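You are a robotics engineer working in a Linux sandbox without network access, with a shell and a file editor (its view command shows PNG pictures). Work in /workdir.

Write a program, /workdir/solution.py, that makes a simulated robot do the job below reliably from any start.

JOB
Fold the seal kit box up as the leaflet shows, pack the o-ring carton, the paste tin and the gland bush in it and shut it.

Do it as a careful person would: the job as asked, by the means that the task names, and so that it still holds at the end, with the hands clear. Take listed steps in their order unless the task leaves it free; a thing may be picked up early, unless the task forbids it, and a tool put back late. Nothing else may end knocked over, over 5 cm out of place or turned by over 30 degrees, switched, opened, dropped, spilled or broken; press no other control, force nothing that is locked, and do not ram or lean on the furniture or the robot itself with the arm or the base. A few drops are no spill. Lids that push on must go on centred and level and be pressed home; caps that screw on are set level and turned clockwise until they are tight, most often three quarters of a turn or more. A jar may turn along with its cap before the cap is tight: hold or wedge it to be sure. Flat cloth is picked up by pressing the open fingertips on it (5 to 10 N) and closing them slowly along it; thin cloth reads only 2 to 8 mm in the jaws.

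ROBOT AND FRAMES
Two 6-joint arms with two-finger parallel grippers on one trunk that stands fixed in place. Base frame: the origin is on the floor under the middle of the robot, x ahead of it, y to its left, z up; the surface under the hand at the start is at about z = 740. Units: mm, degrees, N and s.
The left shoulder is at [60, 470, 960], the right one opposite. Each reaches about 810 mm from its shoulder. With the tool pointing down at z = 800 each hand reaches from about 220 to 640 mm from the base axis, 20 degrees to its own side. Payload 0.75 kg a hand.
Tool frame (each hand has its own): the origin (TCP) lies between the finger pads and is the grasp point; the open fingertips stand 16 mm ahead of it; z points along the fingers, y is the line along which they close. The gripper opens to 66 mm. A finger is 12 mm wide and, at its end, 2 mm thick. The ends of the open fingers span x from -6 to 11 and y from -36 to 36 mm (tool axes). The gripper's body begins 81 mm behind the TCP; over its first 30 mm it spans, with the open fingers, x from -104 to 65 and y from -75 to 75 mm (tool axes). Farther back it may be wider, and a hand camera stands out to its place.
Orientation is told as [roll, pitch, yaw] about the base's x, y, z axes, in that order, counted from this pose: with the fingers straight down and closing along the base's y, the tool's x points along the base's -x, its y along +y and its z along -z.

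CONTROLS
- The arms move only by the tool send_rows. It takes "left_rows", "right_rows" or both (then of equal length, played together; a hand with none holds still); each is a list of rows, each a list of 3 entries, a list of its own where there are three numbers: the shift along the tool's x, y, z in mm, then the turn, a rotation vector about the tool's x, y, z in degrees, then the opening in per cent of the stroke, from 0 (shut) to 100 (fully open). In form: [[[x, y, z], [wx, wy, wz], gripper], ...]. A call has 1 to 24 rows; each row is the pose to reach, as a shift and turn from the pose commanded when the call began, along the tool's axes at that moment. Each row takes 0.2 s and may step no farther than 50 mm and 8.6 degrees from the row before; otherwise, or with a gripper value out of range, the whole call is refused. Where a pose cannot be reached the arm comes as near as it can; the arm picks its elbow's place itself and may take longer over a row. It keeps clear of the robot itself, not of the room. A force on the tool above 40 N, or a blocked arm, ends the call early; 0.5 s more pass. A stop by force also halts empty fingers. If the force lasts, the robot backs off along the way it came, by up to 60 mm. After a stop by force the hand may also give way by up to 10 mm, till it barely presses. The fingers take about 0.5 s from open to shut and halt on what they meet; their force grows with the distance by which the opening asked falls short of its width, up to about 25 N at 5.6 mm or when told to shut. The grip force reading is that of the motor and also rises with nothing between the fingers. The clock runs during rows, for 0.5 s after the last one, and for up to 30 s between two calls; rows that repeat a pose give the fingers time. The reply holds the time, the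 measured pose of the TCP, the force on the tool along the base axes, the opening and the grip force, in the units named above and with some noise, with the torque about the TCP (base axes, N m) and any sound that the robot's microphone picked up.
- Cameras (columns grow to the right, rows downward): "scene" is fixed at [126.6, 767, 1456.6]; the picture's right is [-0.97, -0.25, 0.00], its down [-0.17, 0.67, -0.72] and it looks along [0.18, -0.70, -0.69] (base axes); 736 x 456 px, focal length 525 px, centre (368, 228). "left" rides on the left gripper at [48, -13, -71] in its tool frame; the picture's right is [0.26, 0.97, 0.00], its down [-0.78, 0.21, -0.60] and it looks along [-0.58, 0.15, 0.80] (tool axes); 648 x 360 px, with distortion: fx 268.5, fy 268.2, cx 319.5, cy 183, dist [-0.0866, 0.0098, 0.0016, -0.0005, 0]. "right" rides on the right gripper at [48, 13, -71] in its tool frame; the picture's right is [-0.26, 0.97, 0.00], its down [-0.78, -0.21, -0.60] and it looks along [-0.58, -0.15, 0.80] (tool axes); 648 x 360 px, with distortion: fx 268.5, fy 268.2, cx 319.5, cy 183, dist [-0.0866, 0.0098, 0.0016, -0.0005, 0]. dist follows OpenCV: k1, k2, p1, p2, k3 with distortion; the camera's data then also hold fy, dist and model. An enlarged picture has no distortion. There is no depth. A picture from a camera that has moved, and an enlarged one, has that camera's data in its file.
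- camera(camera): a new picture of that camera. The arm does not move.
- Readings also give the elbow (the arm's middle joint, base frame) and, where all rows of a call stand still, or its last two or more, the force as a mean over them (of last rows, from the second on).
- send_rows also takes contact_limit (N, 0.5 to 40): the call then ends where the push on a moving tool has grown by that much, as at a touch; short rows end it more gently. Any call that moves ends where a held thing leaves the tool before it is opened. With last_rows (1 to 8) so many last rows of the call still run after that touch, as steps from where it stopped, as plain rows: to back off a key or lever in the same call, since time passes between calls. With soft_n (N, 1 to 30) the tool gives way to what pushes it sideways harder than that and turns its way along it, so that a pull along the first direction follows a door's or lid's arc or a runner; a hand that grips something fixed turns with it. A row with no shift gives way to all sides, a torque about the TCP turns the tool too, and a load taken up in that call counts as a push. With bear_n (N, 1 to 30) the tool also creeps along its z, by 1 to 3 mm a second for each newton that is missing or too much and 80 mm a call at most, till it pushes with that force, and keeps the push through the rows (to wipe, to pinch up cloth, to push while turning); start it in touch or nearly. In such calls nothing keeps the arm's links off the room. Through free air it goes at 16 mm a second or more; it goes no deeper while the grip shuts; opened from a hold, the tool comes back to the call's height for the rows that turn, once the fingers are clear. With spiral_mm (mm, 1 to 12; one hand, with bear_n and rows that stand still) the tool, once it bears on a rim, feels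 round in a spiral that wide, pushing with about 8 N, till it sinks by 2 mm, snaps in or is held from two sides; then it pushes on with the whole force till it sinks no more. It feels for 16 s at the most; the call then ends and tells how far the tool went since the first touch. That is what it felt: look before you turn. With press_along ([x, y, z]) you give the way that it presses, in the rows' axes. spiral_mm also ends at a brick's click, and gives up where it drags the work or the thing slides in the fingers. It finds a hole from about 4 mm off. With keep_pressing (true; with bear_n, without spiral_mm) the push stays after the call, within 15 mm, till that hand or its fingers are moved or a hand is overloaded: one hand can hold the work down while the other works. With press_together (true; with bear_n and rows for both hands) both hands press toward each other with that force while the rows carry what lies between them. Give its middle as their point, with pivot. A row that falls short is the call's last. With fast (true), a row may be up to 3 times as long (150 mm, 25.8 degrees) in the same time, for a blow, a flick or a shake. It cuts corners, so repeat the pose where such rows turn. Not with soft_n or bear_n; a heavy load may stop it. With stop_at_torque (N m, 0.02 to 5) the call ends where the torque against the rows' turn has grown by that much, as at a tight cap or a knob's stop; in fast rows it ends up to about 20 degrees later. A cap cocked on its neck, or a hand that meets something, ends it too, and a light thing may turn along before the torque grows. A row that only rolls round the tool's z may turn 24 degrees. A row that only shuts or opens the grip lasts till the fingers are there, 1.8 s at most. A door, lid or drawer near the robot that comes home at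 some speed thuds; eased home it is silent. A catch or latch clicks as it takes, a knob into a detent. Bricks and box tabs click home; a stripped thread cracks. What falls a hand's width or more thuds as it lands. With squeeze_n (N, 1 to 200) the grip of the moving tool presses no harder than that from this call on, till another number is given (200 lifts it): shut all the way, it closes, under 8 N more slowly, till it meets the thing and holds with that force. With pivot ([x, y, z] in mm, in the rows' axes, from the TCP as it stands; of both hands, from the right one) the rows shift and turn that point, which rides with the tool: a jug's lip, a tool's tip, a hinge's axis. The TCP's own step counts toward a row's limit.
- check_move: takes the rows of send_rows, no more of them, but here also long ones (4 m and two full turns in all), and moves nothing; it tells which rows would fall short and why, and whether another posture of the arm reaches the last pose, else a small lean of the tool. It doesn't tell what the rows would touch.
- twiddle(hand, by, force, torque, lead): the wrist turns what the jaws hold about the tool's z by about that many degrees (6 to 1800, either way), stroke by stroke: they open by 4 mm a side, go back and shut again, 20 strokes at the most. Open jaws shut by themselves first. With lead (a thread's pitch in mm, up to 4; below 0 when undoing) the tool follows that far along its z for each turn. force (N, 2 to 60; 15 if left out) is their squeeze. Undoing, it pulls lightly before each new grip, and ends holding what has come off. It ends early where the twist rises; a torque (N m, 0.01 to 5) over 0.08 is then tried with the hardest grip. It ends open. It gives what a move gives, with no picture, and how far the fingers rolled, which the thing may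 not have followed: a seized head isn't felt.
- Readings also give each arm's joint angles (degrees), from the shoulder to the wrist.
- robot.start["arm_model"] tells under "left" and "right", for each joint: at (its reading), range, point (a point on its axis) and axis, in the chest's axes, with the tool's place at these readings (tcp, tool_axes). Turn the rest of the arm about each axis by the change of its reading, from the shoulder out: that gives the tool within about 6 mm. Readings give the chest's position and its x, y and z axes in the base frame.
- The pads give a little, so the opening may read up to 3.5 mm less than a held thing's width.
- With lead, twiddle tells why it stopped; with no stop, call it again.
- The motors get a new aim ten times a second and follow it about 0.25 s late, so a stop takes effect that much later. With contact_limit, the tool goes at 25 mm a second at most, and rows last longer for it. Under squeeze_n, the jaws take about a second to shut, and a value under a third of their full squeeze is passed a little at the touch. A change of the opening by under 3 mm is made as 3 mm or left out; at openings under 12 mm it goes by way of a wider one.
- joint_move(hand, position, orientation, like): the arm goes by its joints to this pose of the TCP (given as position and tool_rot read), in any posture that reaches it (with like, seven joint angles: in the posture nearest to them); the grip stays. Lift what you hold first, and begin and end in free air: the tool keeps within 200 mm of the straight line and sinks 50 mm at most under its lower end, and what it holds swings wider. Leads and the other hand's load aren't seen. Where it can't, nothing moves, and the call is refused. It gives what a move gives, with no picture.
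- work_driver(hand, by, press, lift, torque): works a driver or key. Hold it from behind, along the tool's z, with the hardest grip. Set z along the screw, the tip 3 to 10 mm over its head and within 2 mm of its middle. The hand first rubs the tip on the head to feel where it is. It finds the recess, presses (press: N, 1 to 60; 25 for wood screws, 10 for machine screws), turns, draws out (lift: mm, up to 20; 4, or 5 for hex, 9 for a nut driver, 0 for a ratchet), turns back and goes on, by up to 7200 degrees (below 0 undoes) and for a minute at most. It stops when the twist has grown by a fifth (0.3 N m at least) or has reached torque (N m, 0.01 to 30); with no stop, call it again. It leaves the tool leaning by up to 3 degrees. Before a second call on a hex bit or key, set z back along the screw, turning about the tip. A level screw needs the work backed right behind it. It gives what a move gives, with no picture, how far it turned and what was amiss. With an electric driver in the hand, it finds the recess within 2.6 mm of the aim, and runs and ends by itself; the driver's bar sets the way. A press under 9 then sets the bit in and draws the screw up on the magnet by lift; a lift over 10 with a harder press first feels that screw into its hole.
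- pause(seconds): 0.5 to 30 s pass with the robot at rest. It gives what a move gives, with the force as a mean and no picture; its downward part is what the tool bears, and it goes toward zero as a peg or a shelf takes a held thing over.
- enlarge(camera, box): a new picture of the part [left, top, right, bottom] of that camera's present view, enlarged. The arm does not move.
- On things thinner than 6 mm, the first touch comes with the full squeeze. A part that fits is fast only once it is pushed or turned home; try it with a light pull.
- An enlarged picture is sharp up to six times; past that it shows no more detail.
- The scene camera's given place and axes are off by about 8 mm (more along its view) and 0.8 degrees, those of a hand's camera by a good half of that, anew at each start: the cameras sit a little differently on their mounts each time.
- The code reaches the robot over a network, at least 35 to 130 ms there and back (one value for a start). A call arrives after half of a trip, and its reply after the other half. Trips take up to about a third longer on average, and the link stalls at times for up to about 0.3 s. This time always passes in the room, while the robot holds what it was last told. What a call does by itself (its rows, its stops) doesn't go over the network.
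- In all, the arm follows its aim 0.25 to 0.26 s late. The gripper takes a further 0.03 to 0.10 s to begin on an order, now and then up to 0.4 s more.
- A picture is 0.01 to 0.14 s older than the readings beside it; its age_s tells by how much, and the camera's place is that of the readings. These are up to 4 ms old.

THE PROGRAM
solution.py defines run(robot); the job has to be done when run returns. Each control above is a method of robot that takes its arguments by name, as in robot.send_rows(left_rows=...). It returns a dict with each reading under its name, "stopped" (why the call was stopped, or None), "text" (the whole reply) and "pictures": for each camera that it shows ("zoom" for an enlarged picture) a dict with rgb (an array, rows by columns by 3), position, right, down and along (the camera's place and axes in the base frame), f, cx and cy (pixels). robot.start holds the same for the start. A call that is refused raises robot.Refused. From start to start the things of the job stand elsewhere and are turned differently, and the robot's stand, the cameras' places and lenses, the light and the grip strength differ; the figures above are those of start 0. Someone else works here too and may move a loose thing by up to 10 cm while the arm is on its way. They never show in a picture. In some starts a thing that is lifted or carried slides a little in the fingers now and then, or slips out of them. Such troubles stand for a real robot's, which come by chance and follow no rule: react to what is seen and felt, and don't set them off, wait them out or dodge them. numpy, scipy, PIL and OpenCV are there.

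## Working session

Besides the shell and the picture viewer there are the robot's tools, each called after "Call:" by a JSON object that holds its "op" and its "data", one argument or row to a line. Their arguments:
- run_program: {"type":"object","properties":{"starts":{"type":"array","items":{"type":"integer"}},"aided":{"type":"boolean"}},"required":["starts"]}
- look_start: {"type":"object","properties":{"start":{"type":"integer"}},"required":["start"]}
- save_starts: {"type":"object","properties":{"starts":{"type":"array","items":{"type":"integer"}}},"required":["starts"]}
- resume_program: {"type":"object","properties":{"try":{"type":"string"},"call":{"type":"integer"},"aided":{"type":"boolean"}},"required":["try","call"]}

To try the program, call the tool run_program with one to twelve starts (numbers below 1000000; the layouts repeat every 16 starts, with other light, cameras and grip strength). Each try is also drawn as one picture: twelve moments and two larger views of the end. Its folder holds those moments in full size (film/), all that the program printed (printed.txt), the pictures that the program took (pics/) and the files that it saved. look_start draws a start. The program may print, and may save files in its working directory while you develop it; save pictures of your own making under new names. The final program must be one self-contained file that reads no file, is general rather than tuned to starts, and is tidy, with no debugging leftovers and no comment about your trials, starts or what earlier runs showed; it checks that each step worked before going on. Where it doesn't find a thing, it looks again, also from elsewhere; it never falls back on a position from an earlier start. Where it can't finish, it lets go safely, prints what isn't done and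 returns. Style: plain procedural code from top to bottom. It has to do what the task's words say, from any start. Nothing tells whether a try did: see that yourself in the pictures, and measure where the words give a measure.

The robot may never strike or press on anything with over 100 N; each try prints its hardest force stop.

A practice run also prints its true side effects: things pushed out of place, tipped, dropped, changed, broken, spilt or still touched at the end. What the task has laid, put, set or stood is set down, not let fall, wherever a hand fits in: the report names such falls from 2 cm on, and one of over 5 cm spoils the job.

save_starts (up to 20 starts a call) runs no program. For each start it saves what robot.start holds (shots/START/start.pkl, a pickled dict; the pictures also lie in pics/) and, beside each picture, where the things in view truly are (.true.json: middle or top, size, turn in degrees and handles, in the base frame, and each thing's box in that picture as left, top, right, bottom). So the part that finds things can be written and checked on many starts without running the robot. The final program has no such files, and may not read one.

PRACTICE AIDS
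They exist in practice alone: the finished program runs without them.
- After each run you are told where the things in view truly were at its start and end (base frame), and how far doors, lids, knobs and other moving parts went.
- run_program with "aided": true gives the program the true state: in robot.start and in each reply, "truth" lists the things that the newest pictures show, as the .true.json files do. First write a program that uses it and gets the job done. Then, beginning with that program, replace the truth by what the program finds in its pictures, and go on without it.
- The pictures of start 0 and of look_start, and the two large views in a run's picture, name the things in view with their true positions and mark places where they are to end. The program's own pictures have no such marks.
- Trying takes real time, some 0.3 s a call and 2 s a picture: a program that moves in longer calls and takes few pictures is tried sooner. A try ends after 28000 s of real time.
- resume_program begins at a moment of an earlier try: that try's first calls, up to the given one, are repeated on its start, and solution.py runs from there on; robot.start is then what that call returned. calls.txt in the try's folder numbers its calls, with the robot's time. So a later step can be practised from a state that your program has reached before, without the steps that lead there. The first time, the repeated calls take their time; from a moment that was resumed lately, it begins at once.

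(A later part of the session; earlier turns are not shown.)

```bash
cd /workdir; cat dev/f_fold.py dev/g_ears.py
```

```text
# ---------------------------------------------------------------- folding a flap with one hand

# For each flap: its width, and places along its crease where the fingers can take it.
FLAPS = {"far": (51, (10, 35, -15, 60, -40, -62)), "near": (51, (10, 35, -15, 60, -40, -62)),
         "far wing": (43, (222, 202, 246)), "near wing": (43, (222, 202, 246)),
         "flap": (42.8, (0, 25, -25, 48, -48)), "inner": (51.2, (0, -18, 18, -73, 73))}
SKIN = 2.3          # height over a surface at which a fingertip's model point lies when the finger touches


def crease_frame(key, spot):
    """On the table under a crease; x points along the flat flap, z up."""
    parent, point, axis, _ = PANELS[key]
    base = panel_poses(S["box"], S["angles"])["lid"] if parent == "lid" else S["box"]
    return base @ pose([*(point + np.abs(axis) * spot), 0], rz(np.degrees(np.arctan2(axis[0], -axis[1]))))


def jaw(K, point, tilt, hold, finger, width, depth=0.0):
    """Pose astride a crease, tilted inward, with the outer (1) or inner (-1) pad at a point, depth over its tip."""
    side, cant = hold
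    R = ry(-tilt) @ rx(cant) @ lean(0, 0, 90 * side)
    low = 4.5 + 4.5 * np.clip(cant / 12, -1, 1) * -side
    return K @ pose(point - R @ [low, finger * side * width / 2, 16 - depth], R)


def pad_push(T, force, hold, finger, width):
    """The push of one fingertip, as a force and a torque between the two."""
    return np.r_[force, np.cross(T[:3, :3] @ [0, finger * hold[0] * width / 2, 0], force) / 1000]


def choose_hold(key, poses, width, suits=lambda h, K, qs: True):
    """The first hand, place and way of holding with which all the poses are in reach and clear."""
    yielding = (key, "far front ear", "near front ear") if key == "inner" else (key,)
    things = neighbours(yielding)
    for cant in (0, 14, -14, 26, -26):
        for h in HANDS:
            for spot in FLAPS[key][1]:
                K = crease_frame(key, spot)
                for hold in ((1, cant), (-1, cant)):
                    qs = postures(h, poses(K, hold), width, things)
                    if qs and suits(h, K, qs):
                        return h, K, hold, qs
    return None


def on_bench(h, K, qs):
    """Whether the card can be pressed down at a place."""
    return K[0, 3] > 235 + S["spare"] and K[1, 3] < S["left end"] - 10 - S["spare"]


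def plan_stroke(key):
    width = FLAPS[key][0] + 10.5

    def poses(K, hold):
        return [jaw(K, [-3.5, 0, z], t, (hold[0], hold[1] * max(t, 0) / 45), -1, width)
                for z, t in ((32, -3), (5, -3), (5, 9), (5, 21), (5, 33), (5, 45), (36, 45))]
    return choose_hold(key, poses, width, on_bench)


def edge_stroke(key):
    """Lift a flat flap: one fingertip holds the card down at the crease, the other takes the edge up by friction."""
    h, K, hold, qs = with_room(lambda: plan_stroke(key))
    span = FLAPS[key][0] + 3.5
    wide, loose = span + 7, span - 16

    def row(tilt, width, opening, force, z=CARD + SKIN):
        inside = np.interp(tilt, [10, 25], [3.5, 0.5])
        T = jaw(K, [-inside, 0, z], tilt, (hold[0], hold[1] * max(tilt, 0) / 45), -1, width)
        return ik(h, T), opening / 0.66, pad_push(T, np.array([0, 0, -force]), hold, -1, width)

    go(h, qs[0], wide / 0.66)
    play({h: [row(-3, wide, wide, 0, z) for z in (22, 13, 13)]})
    settle(h)
    play({h: [row(-3, wide, wide, f, z) for f, z in ((0, 9), (2, 5.3), (8, 5.3), (18, 5.3))]})
    play({h: [row(-3, w, loose, 18) for w in np.linspace(wide, span, 5)] + [row(-3, span, loose, 18)] * 2 +
         [row(t, np.interp(t, [10, 25], [span, span - 6]), loose, np.interp(t, [15, 35], [18, 10]))
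          for t in np.linspace(-3, 45, 15)[1:]]}, squeeze_n=12)
    held = max(S[h]["width"], span - 9)
    print(key, h, hold, "stroke: width", S[h]["width"], tr())
    play({h: [row(45, held + w, held + 9, 6) for w in (0, 2, 6, 9)] + [row(45, held + 9, held + 9, 0, z) for z in (9, 20, 36)]})
    return h


def pinch_pose(K, key, hold, angle, tilt, depth, width):
    """Pose with the outer pad on the edge of a flap that stands at an angle."""
    return jaw(K, ry(-angle) @ [FLAPS[key][0], 0, -1.5] + [0, 0, 1.5], tilt, hold, 1, width, depth)


def plan_pinch(key, turn_to=None, suits=on_bench):
    """How to get the fingers round a flap's edge, and, if asked, to turn it over from there."""
    angle = S["angles"][key]
    tilt = max(-9.0, angle - 90) if angle > 30 or turn_to else -9.0
    depth = min(14.0, (FLAPS[key][0] * sin(angle) - 3.5) / cos(tilt) - 1)
    slack = 3 + depth * np.tan(np.radians(90 - angle + tilt))

    def poses(K, hold):
        T = pinch_pose(K, key, hold, angle, tilt, depth, slack)
        turned = [pinch_pose(K, key, hold, a, a - 90, depth, 3) for a in np.linspace(85, turn_to or 85, 5)]
        return [T @ pose([0, 0, -30]), T] + (turned if turn_to else [])
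    found = choose_hold(key, poses, slack + 16, suits)
    return found and (*found, tilt, depth, slack)


def pinch(key, plan):
    """Take a flap by its faces; as the fingers shut, it comes upright between them."""
    h, K, hold, qs, tilt, depth, slack = plan
    angle, T = S["angles"][key], fk(h, qs[1])
    go(h, qs[0], (slack + 16) / 0.66)
    play({h: through(h, [T @ pose([0, 0, -depth - 6])], step=8)})
    settle(h)
    play({h: through(h, [T], step=6)})
    rows = [(qs[1], max(0, slack - 4) / 0.66, NONE)] * 2
    for a in np.arange(angle + 7, 90 + tilt + 7, 7):
        a = min(a, 90 + tilt)
        width = 3 + depth * np.tan(np.radians(90 - a + tilt))
        T = pose([0, 0, 1.5]) @ pinch_pose(K, key, hold, a, tilt, depth, width)
        rows.append((ik(h, T), max(0, width - 10) / 0.66, NONE))
    play({h: rows + [(rows[-1][0], 0, NONE)] * 3}, squeeze_n=200)
    print(key, "pinch: width", S[h]["width"], "depth", round(depth), tr())
    return h, K, hold, 90 + tilt, depth


def let_go(h, opening=30.0, back=35.0):
    T = aimed(h)
    play({h: [(S[h]["aim"], opening / 0.66, NONE)] * 4 + through(h, [T @ pose([0, 0, -back])], opening / 0.66)})


def overfold(key, peak, seconds):
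    """Turn a flap over in the fingers, press it on down till its crease sets, and ease it back."""
    h, K, hold, angle, depth = pinch(key, with_room(lambda: plan_pinch(key, 133)))
    thin = S[h]["width"]

    def turn(a, b):
        poses = [pose([0, 0, 1]) @ pinch_pose(K, key, hold, c, c - 90, depth, 3) for c in np.linspace(a, b, 10)[1:]]
        return [(ik(h, T), 0, NONE) for T in poses]

    def press(a, force):
        tilt = np.interp(a, [133, 147, 165], [43, 39, 33])
        point = ry(-a) @ [FLAPS[key][0] - depth, 0, -1.5] + [0, 0, 1.5]
        return ik(h, jaw(K, point, tilt, hold, 1, 3 + depth * sin(a - 90 - tilt))), 0, -UP * force

    if 0.8 < thin < 9:
        play({h: turn(angle, 133) + [press(135, 5), press(136, 10)]})
        force, waited = 16.0, 0
        for _ in range(20):
            play({h: [press(peak, force)] * 2}, squeeze_n=10)
            along = (inv(K) @ here(h))[:3, 2]
            short = peak - 90 - np.degrees(np.arctan2(along[0], -along[2]) + np.arctan2(S[h]["width"] - thin + 0.5, depth))
            print("pressed", round(force, 1), S[h]["width"], round(peak - short, 1), S[h]["force"], tr())
            if waited >= seconds:
                break
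            if short < 1.5 or force > 26:
                force -= 5 * (waited == 0)
                waited += 3
                take_readings(S["robot"].pause(seconds=1 if waited == 3 else 2.5))
            force = np.clip(force + np.clip(1.2 * short, -4, 3), 2, 28)
        for row in (press(142, force / 2), press(137, 1), turn(134, 133)[-1]):
            play({h: [row] * 2})
        play({h: turn(133, 93)}, squeeze_n=200)
    let_go(h)
    return h


def start_crease(key):
    for _ in range(9):
        if S["angles"][key] > 16:
            return
        look(edge_stroke(key), key)
    raise Failed(f"the {key} panel does not come up")


def fold_flap(key, peak, least):
    """Fold a side, a wing or the tuck flap till it stays up by itself."""
    for _ in range(4):
        start_crease(key)
        look(overfold(key, peak, 18), key)
        short = least - S["angles"][key]
        if short <= 0:
            return
        peak = min(160, peak + 4 + 1.5 * short * (short < 20))
    raise Failed(f"the {key} panel does not stay up")


# ---------------------------------------------------------------- moving the box to where the hands can work

def footing():
    """Where the floor lies, or would lie if the tray were let down."""
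    return rocked(S["box"], -floor_tilt())


def slides(target, count):
    """The moves, step by step, that take the box to a new place on the bench."""
    start = footing()
    return [blend(start, target, (i + 1) / count) @ inv(start) for i in range(count)]


def way_is_clear(target):
    """Whether the box can slide to a place without touching anything."""
    things = [(s, 14) for s in item_shapes(loose=True)] + S["fixtures"]
    whole = box_shape()[0]
    standing = whole[2][whole[2][:, 2] > TABLE + 12]

    def clear(M):
        return np.array([gap(moved(M, whole), s) - m for s, m in things] + [tf(M, whole[2])[:, 0].min() - 110, tf(M, standing)[:, 0].min(initial=999) - 185])
    moves, least = slides(target, 10), np.minimum(clear(np.eye(4)) - 1.5, 0)
    return (clear(moves[-1]) >= 0).all() and all((clear(M) >= least).all() for M in moves[:-1])


def plan_drag(target):
    """A wall by which a hand can take the box to a new place; if none stands yet, a spot to press on."""
    def goes_along(h, q, width):
        T, moves = fk(h, q), slides(target, 4)
        return postures(h, [M @ T for M in moves] + [moves[-1] @ T @ pose([0, 0, -35])], width, [(s, 4) for s in item_shapes(loose=True)])

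    walls = [k for k in (("far wing", "near wing") if floor_tilt() > 5 else ()) + ("far", "near") if 72 < S["angles"][k] < 105]
    for key in walls:
        plan = plan_pinch(key, None, lambda h, K, qs: goes_along(h, qs[1], 30))
        if plan:
            return key, plan
    for h in () if walls else HANDS:
        qs = plan_holder(h, [(0, 60), (-40, 60), (0, 20)], [])
        if qs and goes_along(h, qs[1], 40):
            return "floor", (h, qs)
    return None


def drag(target, key, plan):
    note("drag to", target[:2, 3], round(yaw_of(target)), "by", key, plan[0])
    h, (far, turn) = plan[0], apart(footing(), target)
    moves = slides(target, int(max(far / 10, turn / 3)) + 1)
    if key == "floor":
        hold_down(*plan, 8)
        play({h: through(h, [M @ aimed(h) for M in moves], push=-8 * UP)})
        shift_box(moves[-1] @ S["box"])
        lift_off(h)
    else:
        pinch(key, plan)
        if 0.8 < S[h]["width"] < 9:
            play({h: through(h, [M @ raised(aimed(h), 1) for M in moves])})
            shift_box(moves[-1] @ S["box"])
        let_go(h)
    look(h, key)


def find_place(plan, wish, most):
    """The place nearest to the wished one to which the box can be dragged and at which a step can be planned."""
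    start, now, tries = S["box"], footing(), 0
    grid = np.stack(np.meshgrid(np.arange(-150, 151, 15), np.arange(-220, 221, 20), np.arange(-42, 43, 6)), -1).reshape(-1, 3)
    places = grid[np.linalg.norm(grid * [1, 1, 3], axis=1).argsort()] + wish
    for x, y, yaw in places[(np.abs(places - [370, 110, 5]) < [100, 170, 40]).all(1)]:
        target = pose([x, y, TABLE], rz(yaw))
        if tries < most and way_is_clear(target):
            tries, S["spare"] = tries + 1, 4
            shift_box(target @ inv(now) @ start)
            found = plan()
            shift_box(start)
            S["spare"] = 0
            found = found and plan_drag(target)
            if found:
                return target, *found
    return None


def with_room(plan, near=None, tries=250):
    """The plan for a step; first the box is moved, if there is no such plan where it lies or a better place is wished."""
    wish = S.pop("wish", None)
    for _ in range(8):
        found, now = plan(), footing()
        if found and wish is None:
            return found
        place = find_place(plan, wish or near or [*now[:2, 3], yaw_of(now)], tries)
        if found and (not place or (np.array(apart(now, place[0])) < [25, 6]).all()):
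            return found
        if place:
            drag(*place)
        elif not put_aside():
            break
        wish = None
    raise Failed("there is no place on the bench where the hands can do the next step")


# ---------------------------------------------------------------- folding a panel that stands free, with the box held

FLOOR_SPOTS = [(0, 30), (0, -30), (-30, 40), (30, 40), (-30, -40), (0, 60), (0, -55), (0, -110), (0, -165), (-35, -170), (35, -170), (0, 110), (0, 170)]
KEEPS = 0.6         # share of its deepest fold that a crease keeps after it has been held there


def panel_grip(point, bearing, side):
    """Tool pose in a panel's frame with the fingertips at a point of it, pointing along a bearing in its plane."""
    z = np.array([cos(bearing), sin(bearing), 0])
    return tip_at(np.r_[point, CARD / 2], np.column_stack([np.cross(UP * side, z), UP * side, z]))


def grip_poses(key, grip, angles):
    return [panel_poses(S["box"], {**S["angles"], key: a})[key] @ grip for a in angles]


def plan_turn(key, peak, grips, holders):
    start = S["angles"].get(key, 0.0)
    things = [(s, 0) for s in box_shape((key,), True) + item_shapes()]
    for grip in grips:
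        for h in HANDS:
            poses = grip_poses(key, grip, np.linspace(start, peak, 7))
            ends = [T @ pose([0, 0, d]) for T in grip_poses(key, grip, (start, peak * KEEPS)) for d in (-40, 0)]
            qs = postures(h, poses, 3, things)
            wide = qs and postures(h, ends, 24, things)
            holder = wide and holders(OTHER[h], swept(h, qs + wide, 24))
            if holder:
                return h, grip, holder
    return None


def turn_panel(h, key, grip, peak):
    """Take a panel by its faces, turn it far past its place, keep it there till the crease sets, and ease it back."""
    start = S["angles"].get(key, 0.0)
    T = grip_poses(key, grip, [start])[0]
    go(h, ik(h, T @ pose([0, 0, -40])), 24 / 0.66)
    play({h: through(h, [T @ pose([0, 0, -22])], step=8)})
    settle(h)
    play({h: through(h, [T], step=7) + [(ik(h, T), 0, NONE)] * 4}, squeeze_n=200)
    print(key, h, "pinched", S[h]["width"], tr())
    if 0.8 < S[h]["width"] < 7 and play({h: through(h, grip_poses(key, grip, np.linspace(start, peak, 24)[1:]), step=30)}):
        take_readings(S["robot"].pause(seconds=20))
        print("held", S[h]["width"], tr())
        play({h: through(h, grip_poses(key, grip, np.linspace(peak, peak * KEEPS, 10)[1:]), step=30)})
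    let_go(h, 24)


def fold_ear(key, peak):
    out, along = (1 if "far" in key else -1), (1 if "back" in key else -1)
    grips = [panel_grip((out * 123.5, along * 113), 90 + out * 90 + lean_by, side) for lean_by in (0, 15, -15) for side in (1, -1)]
    h, grip, holder = with_room(lambda: plan_turn(key, peak, grips, lambda o, things: plan_holder(o, FLOOR_SPOTS, things)))
    park(h)
    hold_down(OTHER[h], holder)
    turn_panel(h, key, grip, peak)
    lift_off(OTHER[h])
    return h
```

```bash
cd /workdir; cat dev/h_front.py dev/i_lid.py dev/j_pack.py dev/k_job.py
```

```text
# ---------------------------------------------------------------- the front wall

STRIP = ("front", "top", "inner")
INSIDE_SPOTS = [(0, 20), (-30, 30), (30, 30), (0, 45), (-30, 50)]


def strip_angles():
    return np.array([S["angles"].get(k, 0.0) for k in STRIP])


def on_strip(angles, u, radius, out=0.0):
    """In the box's frame: a point off the inner wall's outer face, at a distance from its crease."""
    return tf(panel_poses(np.eye(4), dict(zip(STRIP, angles)))["inner"], [u, -139.4 - radius, -out])


def across(point, tilt, hold, finger, width):
    """Pose astride the front wall, tilted outward, with the outer (1) or inner (-1) fingertip at a point of the box."""
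    return jaw(S["box"] @ pose(NONE, rz(-90)), rz(90) @ point, -tilt, hold, finger, width)


def plan_strip(poses, width, tilts, spots):
    """The right hand's way of doing a run of poses, and the left hand's hold on the floor meanwhile."""
    things = [(s, 2) for s in box_shape(STRIP, True)] + [(s, 3) for s in item_shapes()]
    for cant in (0, 14, -14, 26, -26):
        for tilt in tilts:
            for u in spots:
                for side in (1, -1):
                    qs = postures("right", poses(u, tilt, (side, cant)), width, things)
                    holder = qs and plan_holder("left", INSIDE_SPOTS, swept("right", qs, width))
                    if holder:
                        return u, tilt, (side, cant), holder
    return None


def raise_front():
    """With a finger under its end, swing the front strip up against the sides."""
    start = strip_angles()

    def at(u, tilt, hold, share, out=0.0):
        bent = start + (np.array([93, 16, 16]) - start) * [min(1.0, share * 1.15), share, share]
        edge, slope = on_strip(bent, u, 51.2, out), max(bent.sum(), 90 - tilt)
        under = min(20.0, (on_strip(start, u, 51.2)[2] - 4) / sin(max(start.sum(), 90 - tilt)))
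        return across(edge + under * np.array([0, cos(slope), -sin(slope)]), tilt, hold, 1, 66)

    def before(*way):
        return pose(-12 * S["box"][:3, 1]) @ at(*way, 0)

    def poses(*way):
        return [raised(before(*way), 35), before(*way)] + [at(*way, s) for s in (0, 0.3, 0.6, 1)]
    *way, holder = with_room(lambda: plan_strip(poses, 66, (40, 48, 30), (0, -25, 25, -50, 50)))
    h = "right"
    hold_down("left", holder, 27)
    go(h, ik(h, raised(before(*way), 35)), 100)
    settle(h)
    play({h: through(h, [before(*way)] + [at(*way, s) for s in np.linspace(0, 1, 17)])})
    print("raised", tr())
    take_readings(S["robot"].pause(seconds=15))
    play({h: through(h, [at(*way, s) for s in np.linspace(1, 0.5, 7)] + [at(*way, 0.5, 10), at(*way, 0.5, 10) @ pose([0, 0, -35])])})
    lift_off("left")


def roll_front():
    """The inner finger rolls the inner wall over the ears while the outer one backs the front wall; then they clamp it home."""
    start, wide = strip_angles(), 34.0
    knots = np.array([start, [91, *start[1:] + 5], [91, 45, start[2] + 14], [91, 90, start[2] + 20]])

    def over(u, tilt, hold, stage, out=0.0):
        bent = [np.interp(stage, range(4), k) for k in knots.T]
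        return across(on_strip(bent, u, 12, out + np.interp(stage, [0, 0.8, 1, 2], [16, 6, 4, 2])), tilt, hold, -1, wide)

    def down(u, tilt, hold, stage):
        width, height, lean_by = (np.interp(stage, range(4), k) for k in ([wide - 4, 27, 27, 24], [45, 38, 26, 15], [1, 0.8, 0.3, 0]))
        return across(np.array([u, np.interp(stage, [0, 1], [-90, -81]), height - width * sin(tilt * lean_by)]), tilt * lean_by, hold, 1, width), width

    def poses(*way):
        return [raised(over(*way, 0, 12), 45)] + [over(*way, s) for s in range(4)] + [down(*way, s)[0] for s in range(4)]
    *way, holder = with_room(lambda: plan_strip(poses, wide, (24,), (0,)))
    h = "right"
    hold_down("left", holder, 28)
    go(h, ik(h, raised(over(*way, 0, 12), 45)), wide / 0.66)
    settle(h)
    play({h: through(h, [over(*way, 0, 12)] + [over(*way, s) for s in np.linspace(0, 1, 8)], step=8)})
    finger = [4.5, -way[2][0] * wide / 2, 16]
    show(h, "over", finger); mark("over")
    for stage, force in zip((1.2, 1.5, 1.8, 2.1, 2.4, 2.7, 3, 3, 3, 3), (6, 9, 11, 12, 13, 14, 16, 19, 22, 25)):
        push = S["box"][:3, :3] @ rx(np.interp(stage, [1, 2, 3], [45, 18, 5])) @ (-UP * force)
        play({h: [(ik(h, over(*way, stage)), wide / 0.66, push)] * 2})
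        show(h, f"f{force}", finger)
        if tf(inv(S["box"]) @ here(h), finger)[2] < 46:
            break
    for stages in np.linspace(0, 3, 13)[1:].reshape(4, 3):
        play({h: [(ik(h, T), (w - 1) / 0.66, -UP * np.interp(s, [0, 1, 2], [force * 0.5, 3, 0])) for s in stages for T, w in [down(*way, s)]]})
        show(h, "down")
    T = aimed(h)
    for rise in (3, 7, 11, 15, 19, 23):
        play({h: [(ik(h, raised(T, rise)), 0, UP * rise / 3)] * 3}, squeeze_n=200)
        show(h, f"up{rise}")
        if S[h]["width"] < 9.5:
            break
    for z, f in ((rise * 0.6, 2), (rise * 0.3, 8), (0, 14)):
        play({h: [(ik(h, raised(T, z)), 0, -UP * f)] * 3})
        show(h, f"seat{f}")
    mark("clamp")
    play({h: [(ik(h, T), 0, -UP * 6)] * 2 + [(ik(h, T), 40, NONE)] * 4 + through(h, [T @ pose([0, 0, -60])], 40)})
    show(h, "free")
    lift_off("left")


def press_ridge():
    """Press on top of the double wall till its tabs are home."""
    def plan():
        for tilt in (0, 12, -12, 22, -22):
            for h in HANDS[::-1]:
                for side in (1, -1):
                    T = jaw(S["box"], [0, -77, 55 + SKIN], tilt, (side, 0), 1, 0)
                    qs = postures(h, [raised(T, 25), T], 0, neighbours(STRIP + ("far front", "near front")))
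                    if qs:
                        return h, qs
    h, qs = with_room(plan)
    go(h, qs[0], 0)
    play({h: through(h, [raised(fk(h, qs[1]), 7)], step=6)})
    settle(h)
    for f in (0, 5, 10, 15, 20, 24, 28):
        play({h: [(qs[1], 0, -UP * f)] * 3})
        show(h, f"ridge{f}")
    take_readings(S["robot"].pause(seconds=15))
    show(h, "held")
    lift_off(h)
    return h


# ---------------------------------------------------------------- the back wall and the lid

def plan_rock(turns):
    """A hold on the double front wall with which the tray can be turned about the back wall's crease."""
    for cant in (0, 14, -14, 26, -26):
        for h in HANDS:
            for u in (0, -35, 35):
                for side in (1, -1):
                    T = across(np.array([u, -78, 26]), 0, (side, cant), 1, 0)
                    grasp = inv(S["box"]) @ T
                    things = [(s, 4) for s in item_shapes()]
                    ends = [rocked(S["box"], a) @ grasp @ pose([0, 0, -50]) for a in (0, turns[-1])]
                    way = np.concatenate([np.linspace(a, b, 6) for a, b in zip((0, *turns), turns)])
                    if postures(h, [rocked(S["box"], a) @ grasp for a in way], 10, things) and postures(h, ends, 34, things):
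                        return h, grasp
    return None


def rock(turns, seconds=0):
    """Take the tray by its double wall and turn it about the back wall's crease, which is kept down on the table."""
    h, grasp = with_room(lambda: plan_rock(turns))
    start = S["box"]
    crease = tf(start, [0, 81.6, 0])

    def rows(a, b, force):
        poses = [rocked(start, c) @ grasp for c in np.linspace(a, b, int(abs(b - a) / 4) + 2)]
        return [(ik(h, T), 0, np.r_[-UP * force, np.cross(crease - tf(T, TIP), -UP * force) / 1000]) for T in poses]

    park(OTHER[h])
    go(h, ik(h, start @ grasp @ pose([0, 0, -50])), 34 / 0.66)
    play({h: through(h, [start @ grasp @ pose([0, 0, -35])], step=8)})
    settle(h)
    play({h: through(h, [start @ grasp], step=7) + [(ik(h, start @ grasp), 0, NONE)] * 4}, squeeze_n=200)
    print("rock: width", S[h]["width"], tr())
    play({h: rows(0, turns[0], 3)})
    print("turned", S[h]["width"], tr())
    if seconds:
        take_readings(S["robot"].pause(seconds=seconds))
        print("held", S[h]["width"], tr()); snap()
        play({h: rows(turns[0], turns[1], 1)})
        print("eased", S[h]["width"], tr())
    S["box"] = rocked(start, turns[-1])
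    S["angles"]["back"] = turns[-1] if seconds else S["angles"]["back"]
    T = aimed(h)
    play({h: [(S[h]["aim"], 34 / 0.66, NONE)] * 4 + through(h, [T @ pose([0, 0, -50])], 34 / 0.66)})
    return h


LID = ("back", "lid", "flap", "far wing", "near wing")


def on_lid(back, lid, out=3.0):
    """In the box's frame: a point off the lid's outer face, near its front."""
    return tf(panel_poses(np.eye(4), {"back": back, "lid": lid})["lid"], [0, 257, -out])


def on_flap(lid, flap, out=4.5):
    """In the box's frame: a point off the flap's outer face, with the back wall upright."""
    return tf(panel_poses(np.eye(4), {"back": 90, "lid": lid, "flap": flap})["flap"], [0, 309, -out])


def plan_shut():
    """The left hand's way of pushing the lid over, and the right hand's hold on the front wall and way of tucking the flap."""
    back, lid, flap = (S["angles"].get(k, 0.0) for k in ("back", "lid", "flap"))
    stages = [(back, lid, 30), (back, lid, 14), (max(back, 60), lid, 6), (88, lid + 6, 4), (90, max(lid, 30)), (90, 56),
              (90, 66), (90, 73), (90, 80), (90, 90)]
    tucks = [on_flap(56, min(flap, 90), 30), on_flap(56, min(flap, 90), 12), on_flap(56, 102), on_flap(66, 102), on_flap(73, 102), on_flap(79, 99)]
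    things = [(s, 3) for s in item_shapes()]
    for tilt, other in ((0, 0), (12, 0), (-12, 0), (0, 12), (0, -12), (12, 12), (-12, -12), (22, 12), (-22, -12)):
        for side in (1, -1):
            poses = [S["box"] @ tip_at(on_lid(*stage), ry(-tilt) @ rx(-cant) @ lean(0, 0, 90 * side))
                     for stage, cant in zip(stages, (50, 50, 48, 42, 40, 38, 38, 38, 38, 25))]
            qs = postures("left", poses, 0, things)
            for turned in (1, -1) if qs else ():
                T = jaw(S["box"], [0, -81, 54 + SKIN], other, (turned, 40), 1, 0)
                pushes = [tip_at(tf(S["box"], p), T[:3, :3]) for p in tucks]
                hold = postures("right", [raised(T, 25), T], 0, things + swept("left", qs[4:6], 0))
                if hold and all(postures("right", [P], 0, things + swept("left", [q], 0)) for P, q in zip(pushes, [qs[5]] * 2 + qs[5:])):
                    return poses, hold, pushes
    return None


def shut_lid():
    """The left hand pushes the lid over while the right one holds the front wall, and then tucks the flap in behind it."""
    poses, hold, pushes = with_room(plan_shut)
    h, o = "left", "right"
    go(o, hold[0], 0)
    play({o: through(o, [raised(fk(o, hold[1]), 7)], step=6)})
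    settle(o)
    play({o: [(hold[1], 0, -UP * f) for f in (0, 0, 4, 8, 12, 12)]})
    show(o, "hold")
    go(h, ik(h, poses[0]), 0)
    settle(h)
    for i, T in enumerate(poses[1:6]):
        play({h: through(h, [T], step=8, push=-UP * np.interp(i, [2, 4], [0, 2]))})
        show(h, f"lid{i}", TIP)
    mark("half")
    lift_off(o)
    play({o: through(o, pushes[:2], step=8)})
    show(o, "before", TIP)
    play({o: through(o, pushes[2:3], step=4)})
    show(o, "tucked", TIP); snap(150)
    for T, P in zip(poses[6:9], pushes[3:]):
        A, B = aimed(h), aimed(o)
        play({h: [(ik(h, blend(A, T, s)), 0, -2 * UP) for s in np.linspace(0, 1, 6)[1:]],
              o: [(ik(o, blend(B, P, s)), 0, NONE) for s in np.linspace(0, 1, 6)[1:]]})
        show(h, "down", TIP); show(o, "down", TIP)
    mark("guided")
    lift_off(o)
    show(h, "free", TIP)
    for f in (2, 5, 9, 14, 19, 24):
        play({h: through(h, [poses[-1]], step=5, push=-UP * f) + [(ik(h, poses[-1]), 0, -UP * f)] * 2})
        show(h, f"home{f}", TIP)
    mark("home")
    take_readings(S["robot"].pause(seconds=20))
    show(h, "held", TIP)
    lift_off(h)
    show(h, "off", TIP)


# ---------------------------------------------------------------- packing

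SQUEEZE = {"o-ring carton": 7, "paste tin": 12, "gland bush": 12}
TRAY_SPOTS = sorted(product(range(-48, 49, 12), range(-40, 45, 12)), key=lambda s: -s[0] - 1.5 * s[1])
HANDY_SPOTS = sorted(product(range(260, 480, 30), range(-260, -140, 25)), key=lambda s: np.hypot(s[0] - 330, s[1] + 200))
SLACK = 9           # how much wider than a thing the fingers open in the tray


def item_grasp(T, R):
    """Tool pose with the fingertips on both sides of a thing, just over what it stands on."""
    return pose(T[:3, 3] + UP * (10 + 5 * abs(R[2, 0])) - R @ [4.5, 0, 10], R)


def carry_poses(A, B):
    """From a grasp up, over the tray's walls and down to another."""
    high = [pose(T[:3, 3] - T[:3, 2] * (TABLE + 85 - T[2, 3]) / -T[2, 2], T[:3, :3]) for T in (A, B)]
    return [A, *(blend(*high, s) for s in np.linspace(0, 1, 7)), B]


def ways_to_pick(name):
    """For each hand, tilt and roll with which a thing can be set down: the grasps, at that tilt or a little more, that take it."""
    start, things, ways = S["items"][name], [(s, 4) for s in item_shapes(name)], {}
    for h, tilt, roll in product(HANDS[::-1], (0, 12, 24, 36), (0, 180)):
        bearings = homeward(h, start[:3, 3]) + np.array(sorted(range(-90, 91, 10), key=abs))
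        grasps = [item_grasp(start, lean(b, tilt, roll)) for b in (yaw_of(start) + np.array([0, 180]) if name == "o-ring carton" else bearings)]
        ways[h, tilt, roll] = [T for T in grasps if postures(h, [T, T @ pose([0, 0, -40])], 66, things, 0)][::3]
    return {(h, tilt, roll): grasps + ways.get((h, tilt + 12, roll), []) for (h, tilt, roll), grasps in ways.items()}


def way_to(name, picks, point):
    """The hand, its poses and the thing's pose at the end, for taking a thing to a point in the tray or on the bench."""
    width, others, to_box = ITEMS[name][1] + SLACK, item_shapes(name), inv(S["box"])
    things, tips, inside = [(s, 3) for s in box_shape(standing=True) + others], join(*fingers(width))[2], in_tray(pose(point))
    for turn, h in product((0, 15, -15, 30, -30, 45, -45, 60, -60), HANDS[::-1]):
        bearing = yaw_of(S["box"]) + 15 * round((homeward(h, point) - yaw_of(S["box"])) / 15) + turn
        end = pose(point, rz(bearing))
        body = moved(end, ITEM_SHAPES[name])
        if inside and (np.abs(tf(to_box, body[2])[:, :2] - [0, 2]) > [72, 62]).any() or any(gap(body, s) < 6 for s in others):
            continue
        if not inside and any(gap(body, s) < 30 for s in others + box_shape() + [s for s, _ in S["fixtures"]]):
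            continue
        for (hand, tilt, roll), grasps in picks.items():
            if hand == h and grasps:
                T = item_grasp(end, lean(bearing, tilt, roll))
                low = np.array([p for p in tf(to_box @ T, tips) if p[2] < 56])
                if (not inside or (np.abs(low[:, :2]) < [80, 71]).all()) and postures(h, [T], width, things):
                    for A in grasps:
                        if postures(h, [A], 66, things, 0) and postures(h, carry_poses(A, T), width, things, 0):
                            return h, carry_poses(A, T), end
    return None


def plan_packing(names):
    """A way of packing the first of some things, as far into the tray as can be, that leaves room for the others."""
    name, start = names[0], S["items"][names[0]]
    if start.tobytes() not in S["picks"]:
        S["picks"][start.tobytes()] = ways_to_pick(name)
    ways = (way_to(name, S["picks"][start.tobytes()], tf(S["box"], [*spot, CARD])) for spot in TRAY_SPOTS)
    for way in islice(filter(None, ways), 6):
        S["items"][name] = way[2]
        rest = len(names) == 1 or plan_packing(names[1:])
        S["items"][name] = start
        if rest:
            return way
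    return None


def find_item(name):
    """Look for a thing where it was last seen, then all over the bench; tell whether it was found."""
    last, views = S["items"].pop(name, pose([420, -130, TABLE])), []
    spots = [last[:2, 3], last[:2, 3], (300, -140), (450, -150), (590, -150), (450, 20), S["box"][:2, 3], (300, 20)]
    for i, spot in enumerate(spots):
        views += survey("left" if i == 1 or spot[1] > 0 and i else "right", spot, 280 if i < 2 else 340)
        barred = [S["fixtures"][1][0]] + item_shapes()
        area = np.r_[last[:2, 3] - 25, last[:2, 3] + 25] if i == 0 else (190, -380, 740, 330)
        T, score = seek(name, views, area, barred=barred) if views else (None, 0)
        note("item", name, i, T if T is None else T[:2, 3], score)
        if score > (0.5 if i < 3 else 0.35):
            S["items"][name] = raised(T, CARD * in_tray(T))
            return True
    return False


def is_packed(name):
    """Whether a thing lies on the tray's floor, clear of where the wings and the tuck flap go."""
    body = moved(inv(S["box"]) @ S["items"][name], ITEM_SHAPES[name])
    return (np.abs(body[2][:, :2] - [0, 4]) < [75, 69]).all()


def move_item(name, h, poses, end):
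    """Take a thing and set it down elsewhere."""
    width, start = ITEMS[name][1], S["items"][name]
    park(OTHER[h])
    go(h, ik(h, poses[0] @ pose([0, 0, -60])), 100)
    T, score = seek(name, [take_picture(h)], np.r_[start[:2, 3] - 20, start[:2, 3] + 20], start[2, 3])
    note("over", name, T[:2, 3] - start[:2, 3], score)
    if score < 0.3 or apart(T, start)[0] > 5:
        return
    play({h: through(h, [poses[0] @ pose([0, 0, -28])], step=8)})
    settle(h)
    play({h: through(h, poses[:1], step=6)})
    play({h: [(S[h]["aim"], 0, NONE)] * 8}, resume=0, squeeze_n=SQUEEZE[name])
    note("grasp", name, S[h]["width"])
    held = abs(S[h]["width"] - width + 1) < 5
    for leg in (poses[1:2], poses[2:-1], [poses[-1] @ pose([0, 0, -26])], poses[-1:]):
        if held and leg[0] is poses[-1]:
            settle(h)
        held = held and play({h: through(h, leg, step=6 if len(leg) == 1 else 14)}, resume=0) and S[h]["width"] > width - 8
    note("carried", held, S[h]["width"])
    if held:
        S["items"][name] = end
    let_go(h, width + SLACK - 1, 70)
    look(h, "floor")


def put_aside():
    """Move the loose thing that is most in the box's way to where it is easy to take; tell whether there was one."""
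    unhandy = [k for k, T in S["items"].items() if not in_tray(T) and (T[1, 3] > -130 or T[0, 3] > 500)]
    for name in sorted(unhandy, key=lambda k: -S["items"][k][1, 3]):
        picks = find_item(name) and ways_to_pick(name)
        way = picks and next(filter(None, (way_to(name, picks, np.r_[spot, TABLE]) for spot in HANDY_SPOTS)), None)
        if way:
            note("aside", name, way[2][:2, 3])
            move_item(name, *way)
            return True
    return False


def pack(name):
    for _ in range(6):
        if not find_item(name):
            raise Failed(f"the {name} was not found")
        if is_packed(name):
            return
        names = [name] + [k for k in ITEMS if k != name and k in S["items"] and not is_packed(k)]
        move_item(name, *with_room(lambda: plan_packing(names), (350, 55, 8), 15))
    raise Failed(f"the {name} could not be packed")


# ---------------------------------------------------------------- the job

EARS = ("far back ear", "near back ear", "far front ear", "near front ear")


def fold_sides():
    first, second = ("far", "near") if plan_stroke("far") or not plan_stroke("near") else ("near", "far")
    fold_flap(first, 148, 85)
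    mark("first")
    S["wish"] = {"near": (395, 200, 3), "far": (370, 210, 5)}[second]
    fold_flap(second, 148, 85)
    mark("sides")


def fold_ears():
    S["wish"] = (370, 210, 5)
    for key in EARS:
        peak = 148
        for _ in range(4):
            look(fold_ear(key, peak), key)
            short = 80 - S["angles"][key]
            if short <= 0:
                break
            peak = min(162, peak + 4 + 1.5 * short * (short < 20))
        else:
            raise Failed(f"the {key} does not stay in")


def fold_front():
    start_crease("inner")
    mark("started")
    raise_front()
    look("right", "front")
    mark("raised")
    S["wish"] = (345, 60, 20)
    roll_front()
    look("right", "inner")
    mark("rolled")
    look(press_ridge(), "inner")


def fold_back():
    S["wish"] = (390, 70, 3)
    look(rock((96, 56), 20), "back")
    mark("rocked")
    for key, peak, least in (("far wing", 150, 83), ("near wing", 150, 83), ("flap", 138, 74)):
        fold_flap(key, peak, least)
        mark(key)
    look(rock((-floor_tilt(),)), "back")


def pack_all():
    for name in ITEMS:
        pack(name)
        mark(name)


def shut_box():
    shut_lid()
    look("left", "lid")


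STEPS = (find_blank, find_things, fold_sides, fold_ears, fold_front, fold_back, pack_all, shut_box)
```

```bash
cd /workdir; ls runs | tail -4; for d in runs/060*; do echo $d; ls $d | head -20; done; cat tmp/tk.py; cat tmp/t.py; cat tmp/lk.py
```

```text
059_start6
059_start7
060_start12
060_start5
runs/060_start12
calls.txt
film
film.png
log.pkl
look_001.pkl
look_002.pkl
look_003.pkl
look_004.pkl
look_005.pkl
look_006.pkl
look_007.pkl
look_008.pkl
look_009.pkl
look_010.pkl
look_011.pkl
look_012.pkl
look_013.pkl
look_014.pkl
look_015.pkl
look_016.pkl
runs/060_start5
calls.txt
film
film.png
log.pkl
look_001.pkl
look_002.pkl
look_003.pkl
look_004.pkl
look_005.pkl
look_006.pkl
look_007.pkl
look_008.pkl
look_009.pkl
look_010.pkl
look_011.pkl
look_012.pkl
look_013.pkl
look_014.pkl
look_015.pkl
look_016.pkl
exec(open('/workdir/tmp/lk.py').read())
import time,os
exec([l for l in open("/workdir/dev/z_dev.py") if l.startswith("LONG")][0]); SH={v:k for k,v in LONG.items()}; RES=[]
def one(run,n,key,rs,pick=(0,1,2),verbose=True):
    T=truth(run,n); left=[r for r in rs if r["hand"]=="left"]; right=[r for r in rs if r["hand"]=="right"]
    vs=[revive(r) for i,r in enumerate(left+right) if i in pick]
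    a=S["angles"]
    if key=="inner" and a["front"]>30 and T["angles"]["front"]>60: a.update({"front":90,"top":88,"inner":90,"far":90,"near":90})
    if key=="lid": a.update(back=89,lid=92)
    if key=="back" and T["box"][2,2]<0.99: S["box"]=rocked(footing(),40); a["back"]=40
    S["locked"]=("front","top","inner","far","near","far front ear","near front ear") if a["top"]>70 else ()
    if key=="back" and S["locked"]==(): key="floor"
    t=time.time(); sc,vs,db=track(vs,key); t=time.time()-t
    d=inv(rocked(T["box"],-np.degrees(np.arctan2(-T["box"][2,1],T["box"][2,2]))))@footing()
    bad={k:f"{a:.0f}/{T['angles'][k]:.0f}" for k,a in S["angles"].items() if abs(a-T["angles"][k])>3 and k not in S["locked"] and (k=="floor" or SH[k] in T["truth"])}
    if verbose: print(n,key,f"sc {sc:.2f} d {d[0,3]:.1f} {d[1,3]:.1f} {yaw_of(d):.1f} key {S['angles'][key]-T['angles'][key]:.1f}~{db[key]:.1f} of {T['angles'][key]:.0f}",bad,flush=True)
    RES.append((d[0,3],d[1,3],yaw_of(d),S['angles'][key]-T['angles'][key] if key in SH and SH[key] in T['truth'] and key not in S['locked'] else 0,t))
    return vs,T
if __name__=="__main__":
    run=sys.argv[1]; pick=tuple(map(int,sys.argv[2])); only=list(map(int,sys.argv[3:]))
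    for (n,key),rs in looks(run).items():
        if not only or n in only: one(run,n,key,rs,pick,"Q" not in os.environ)
    R=np.array(RES); R=R[np.abs(R[:,1])<20]; print(run,pick,"mean",R.mean(0).round(2).tolist(),"sd",R.std(0).round(2).tolist(),"max",np.abs(R).max(0).round(1).tolist())
import sys; A=sys.argv[1:]; sys.argv=sys.argv[:1]
exec(open('/workdir/tmp/tk.py').read().split('if __name__')[0])
ims=[]
for (n,key),rs in looks(A[0]).items():
    if str(n) in A[2:]:
        vs,T=one(A[0],n,key,rs,tuple(map(int,A[1])))
        for v in vs:
            im=cv2.resize(v["rgb"],None,fx=1.25,fy=1.25)
            for box,ang,col in ((T["box"],T["angles"],(0,0,255)),(S["box"],S["angles"],(0,255,0))):
                e=edges_in_sight(v,box,ang); dots(im,(edge_lines(v,stacked(box,ang),e)[0]+.5)*1.25-.5,col,1)
            ims.append(im)
sheet(ims,2)
exec(open('/workdir/tmp/st.py').read())
import functools
@functools.lru_cache(None)
def run_views(run): return views(run)
def looks(run):
    out={}
    for r in run_views(run):
        if isinstance(r["tag"],tuple): out.setdefault(r["tag"],[]).append(r)
    return out
def truth(run,n): return pickle.load(open(f"/workdir/runs/{run}/look_{n:03d}.pkl","rb"))
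def draw(v,box,angles,col=(0,255,0)):
    im=v["rgb"].copy(); P=panel_poses(box,angles)
    for k,p in PANELS.items():
        o=np.array(p[3]); pts=np.vstack([a+(b-a)*np.linspace(0,1,int(np.linalg.norm(b-a)/6)+2)[:,None] for a,b in zip(o,np.roll(o,-1,0))])
        dots(im,project(v,camera_pose(v),tf(P[k],np.c_[pts,np.full(len(pts),1.5)])),col,0)
    return im
```

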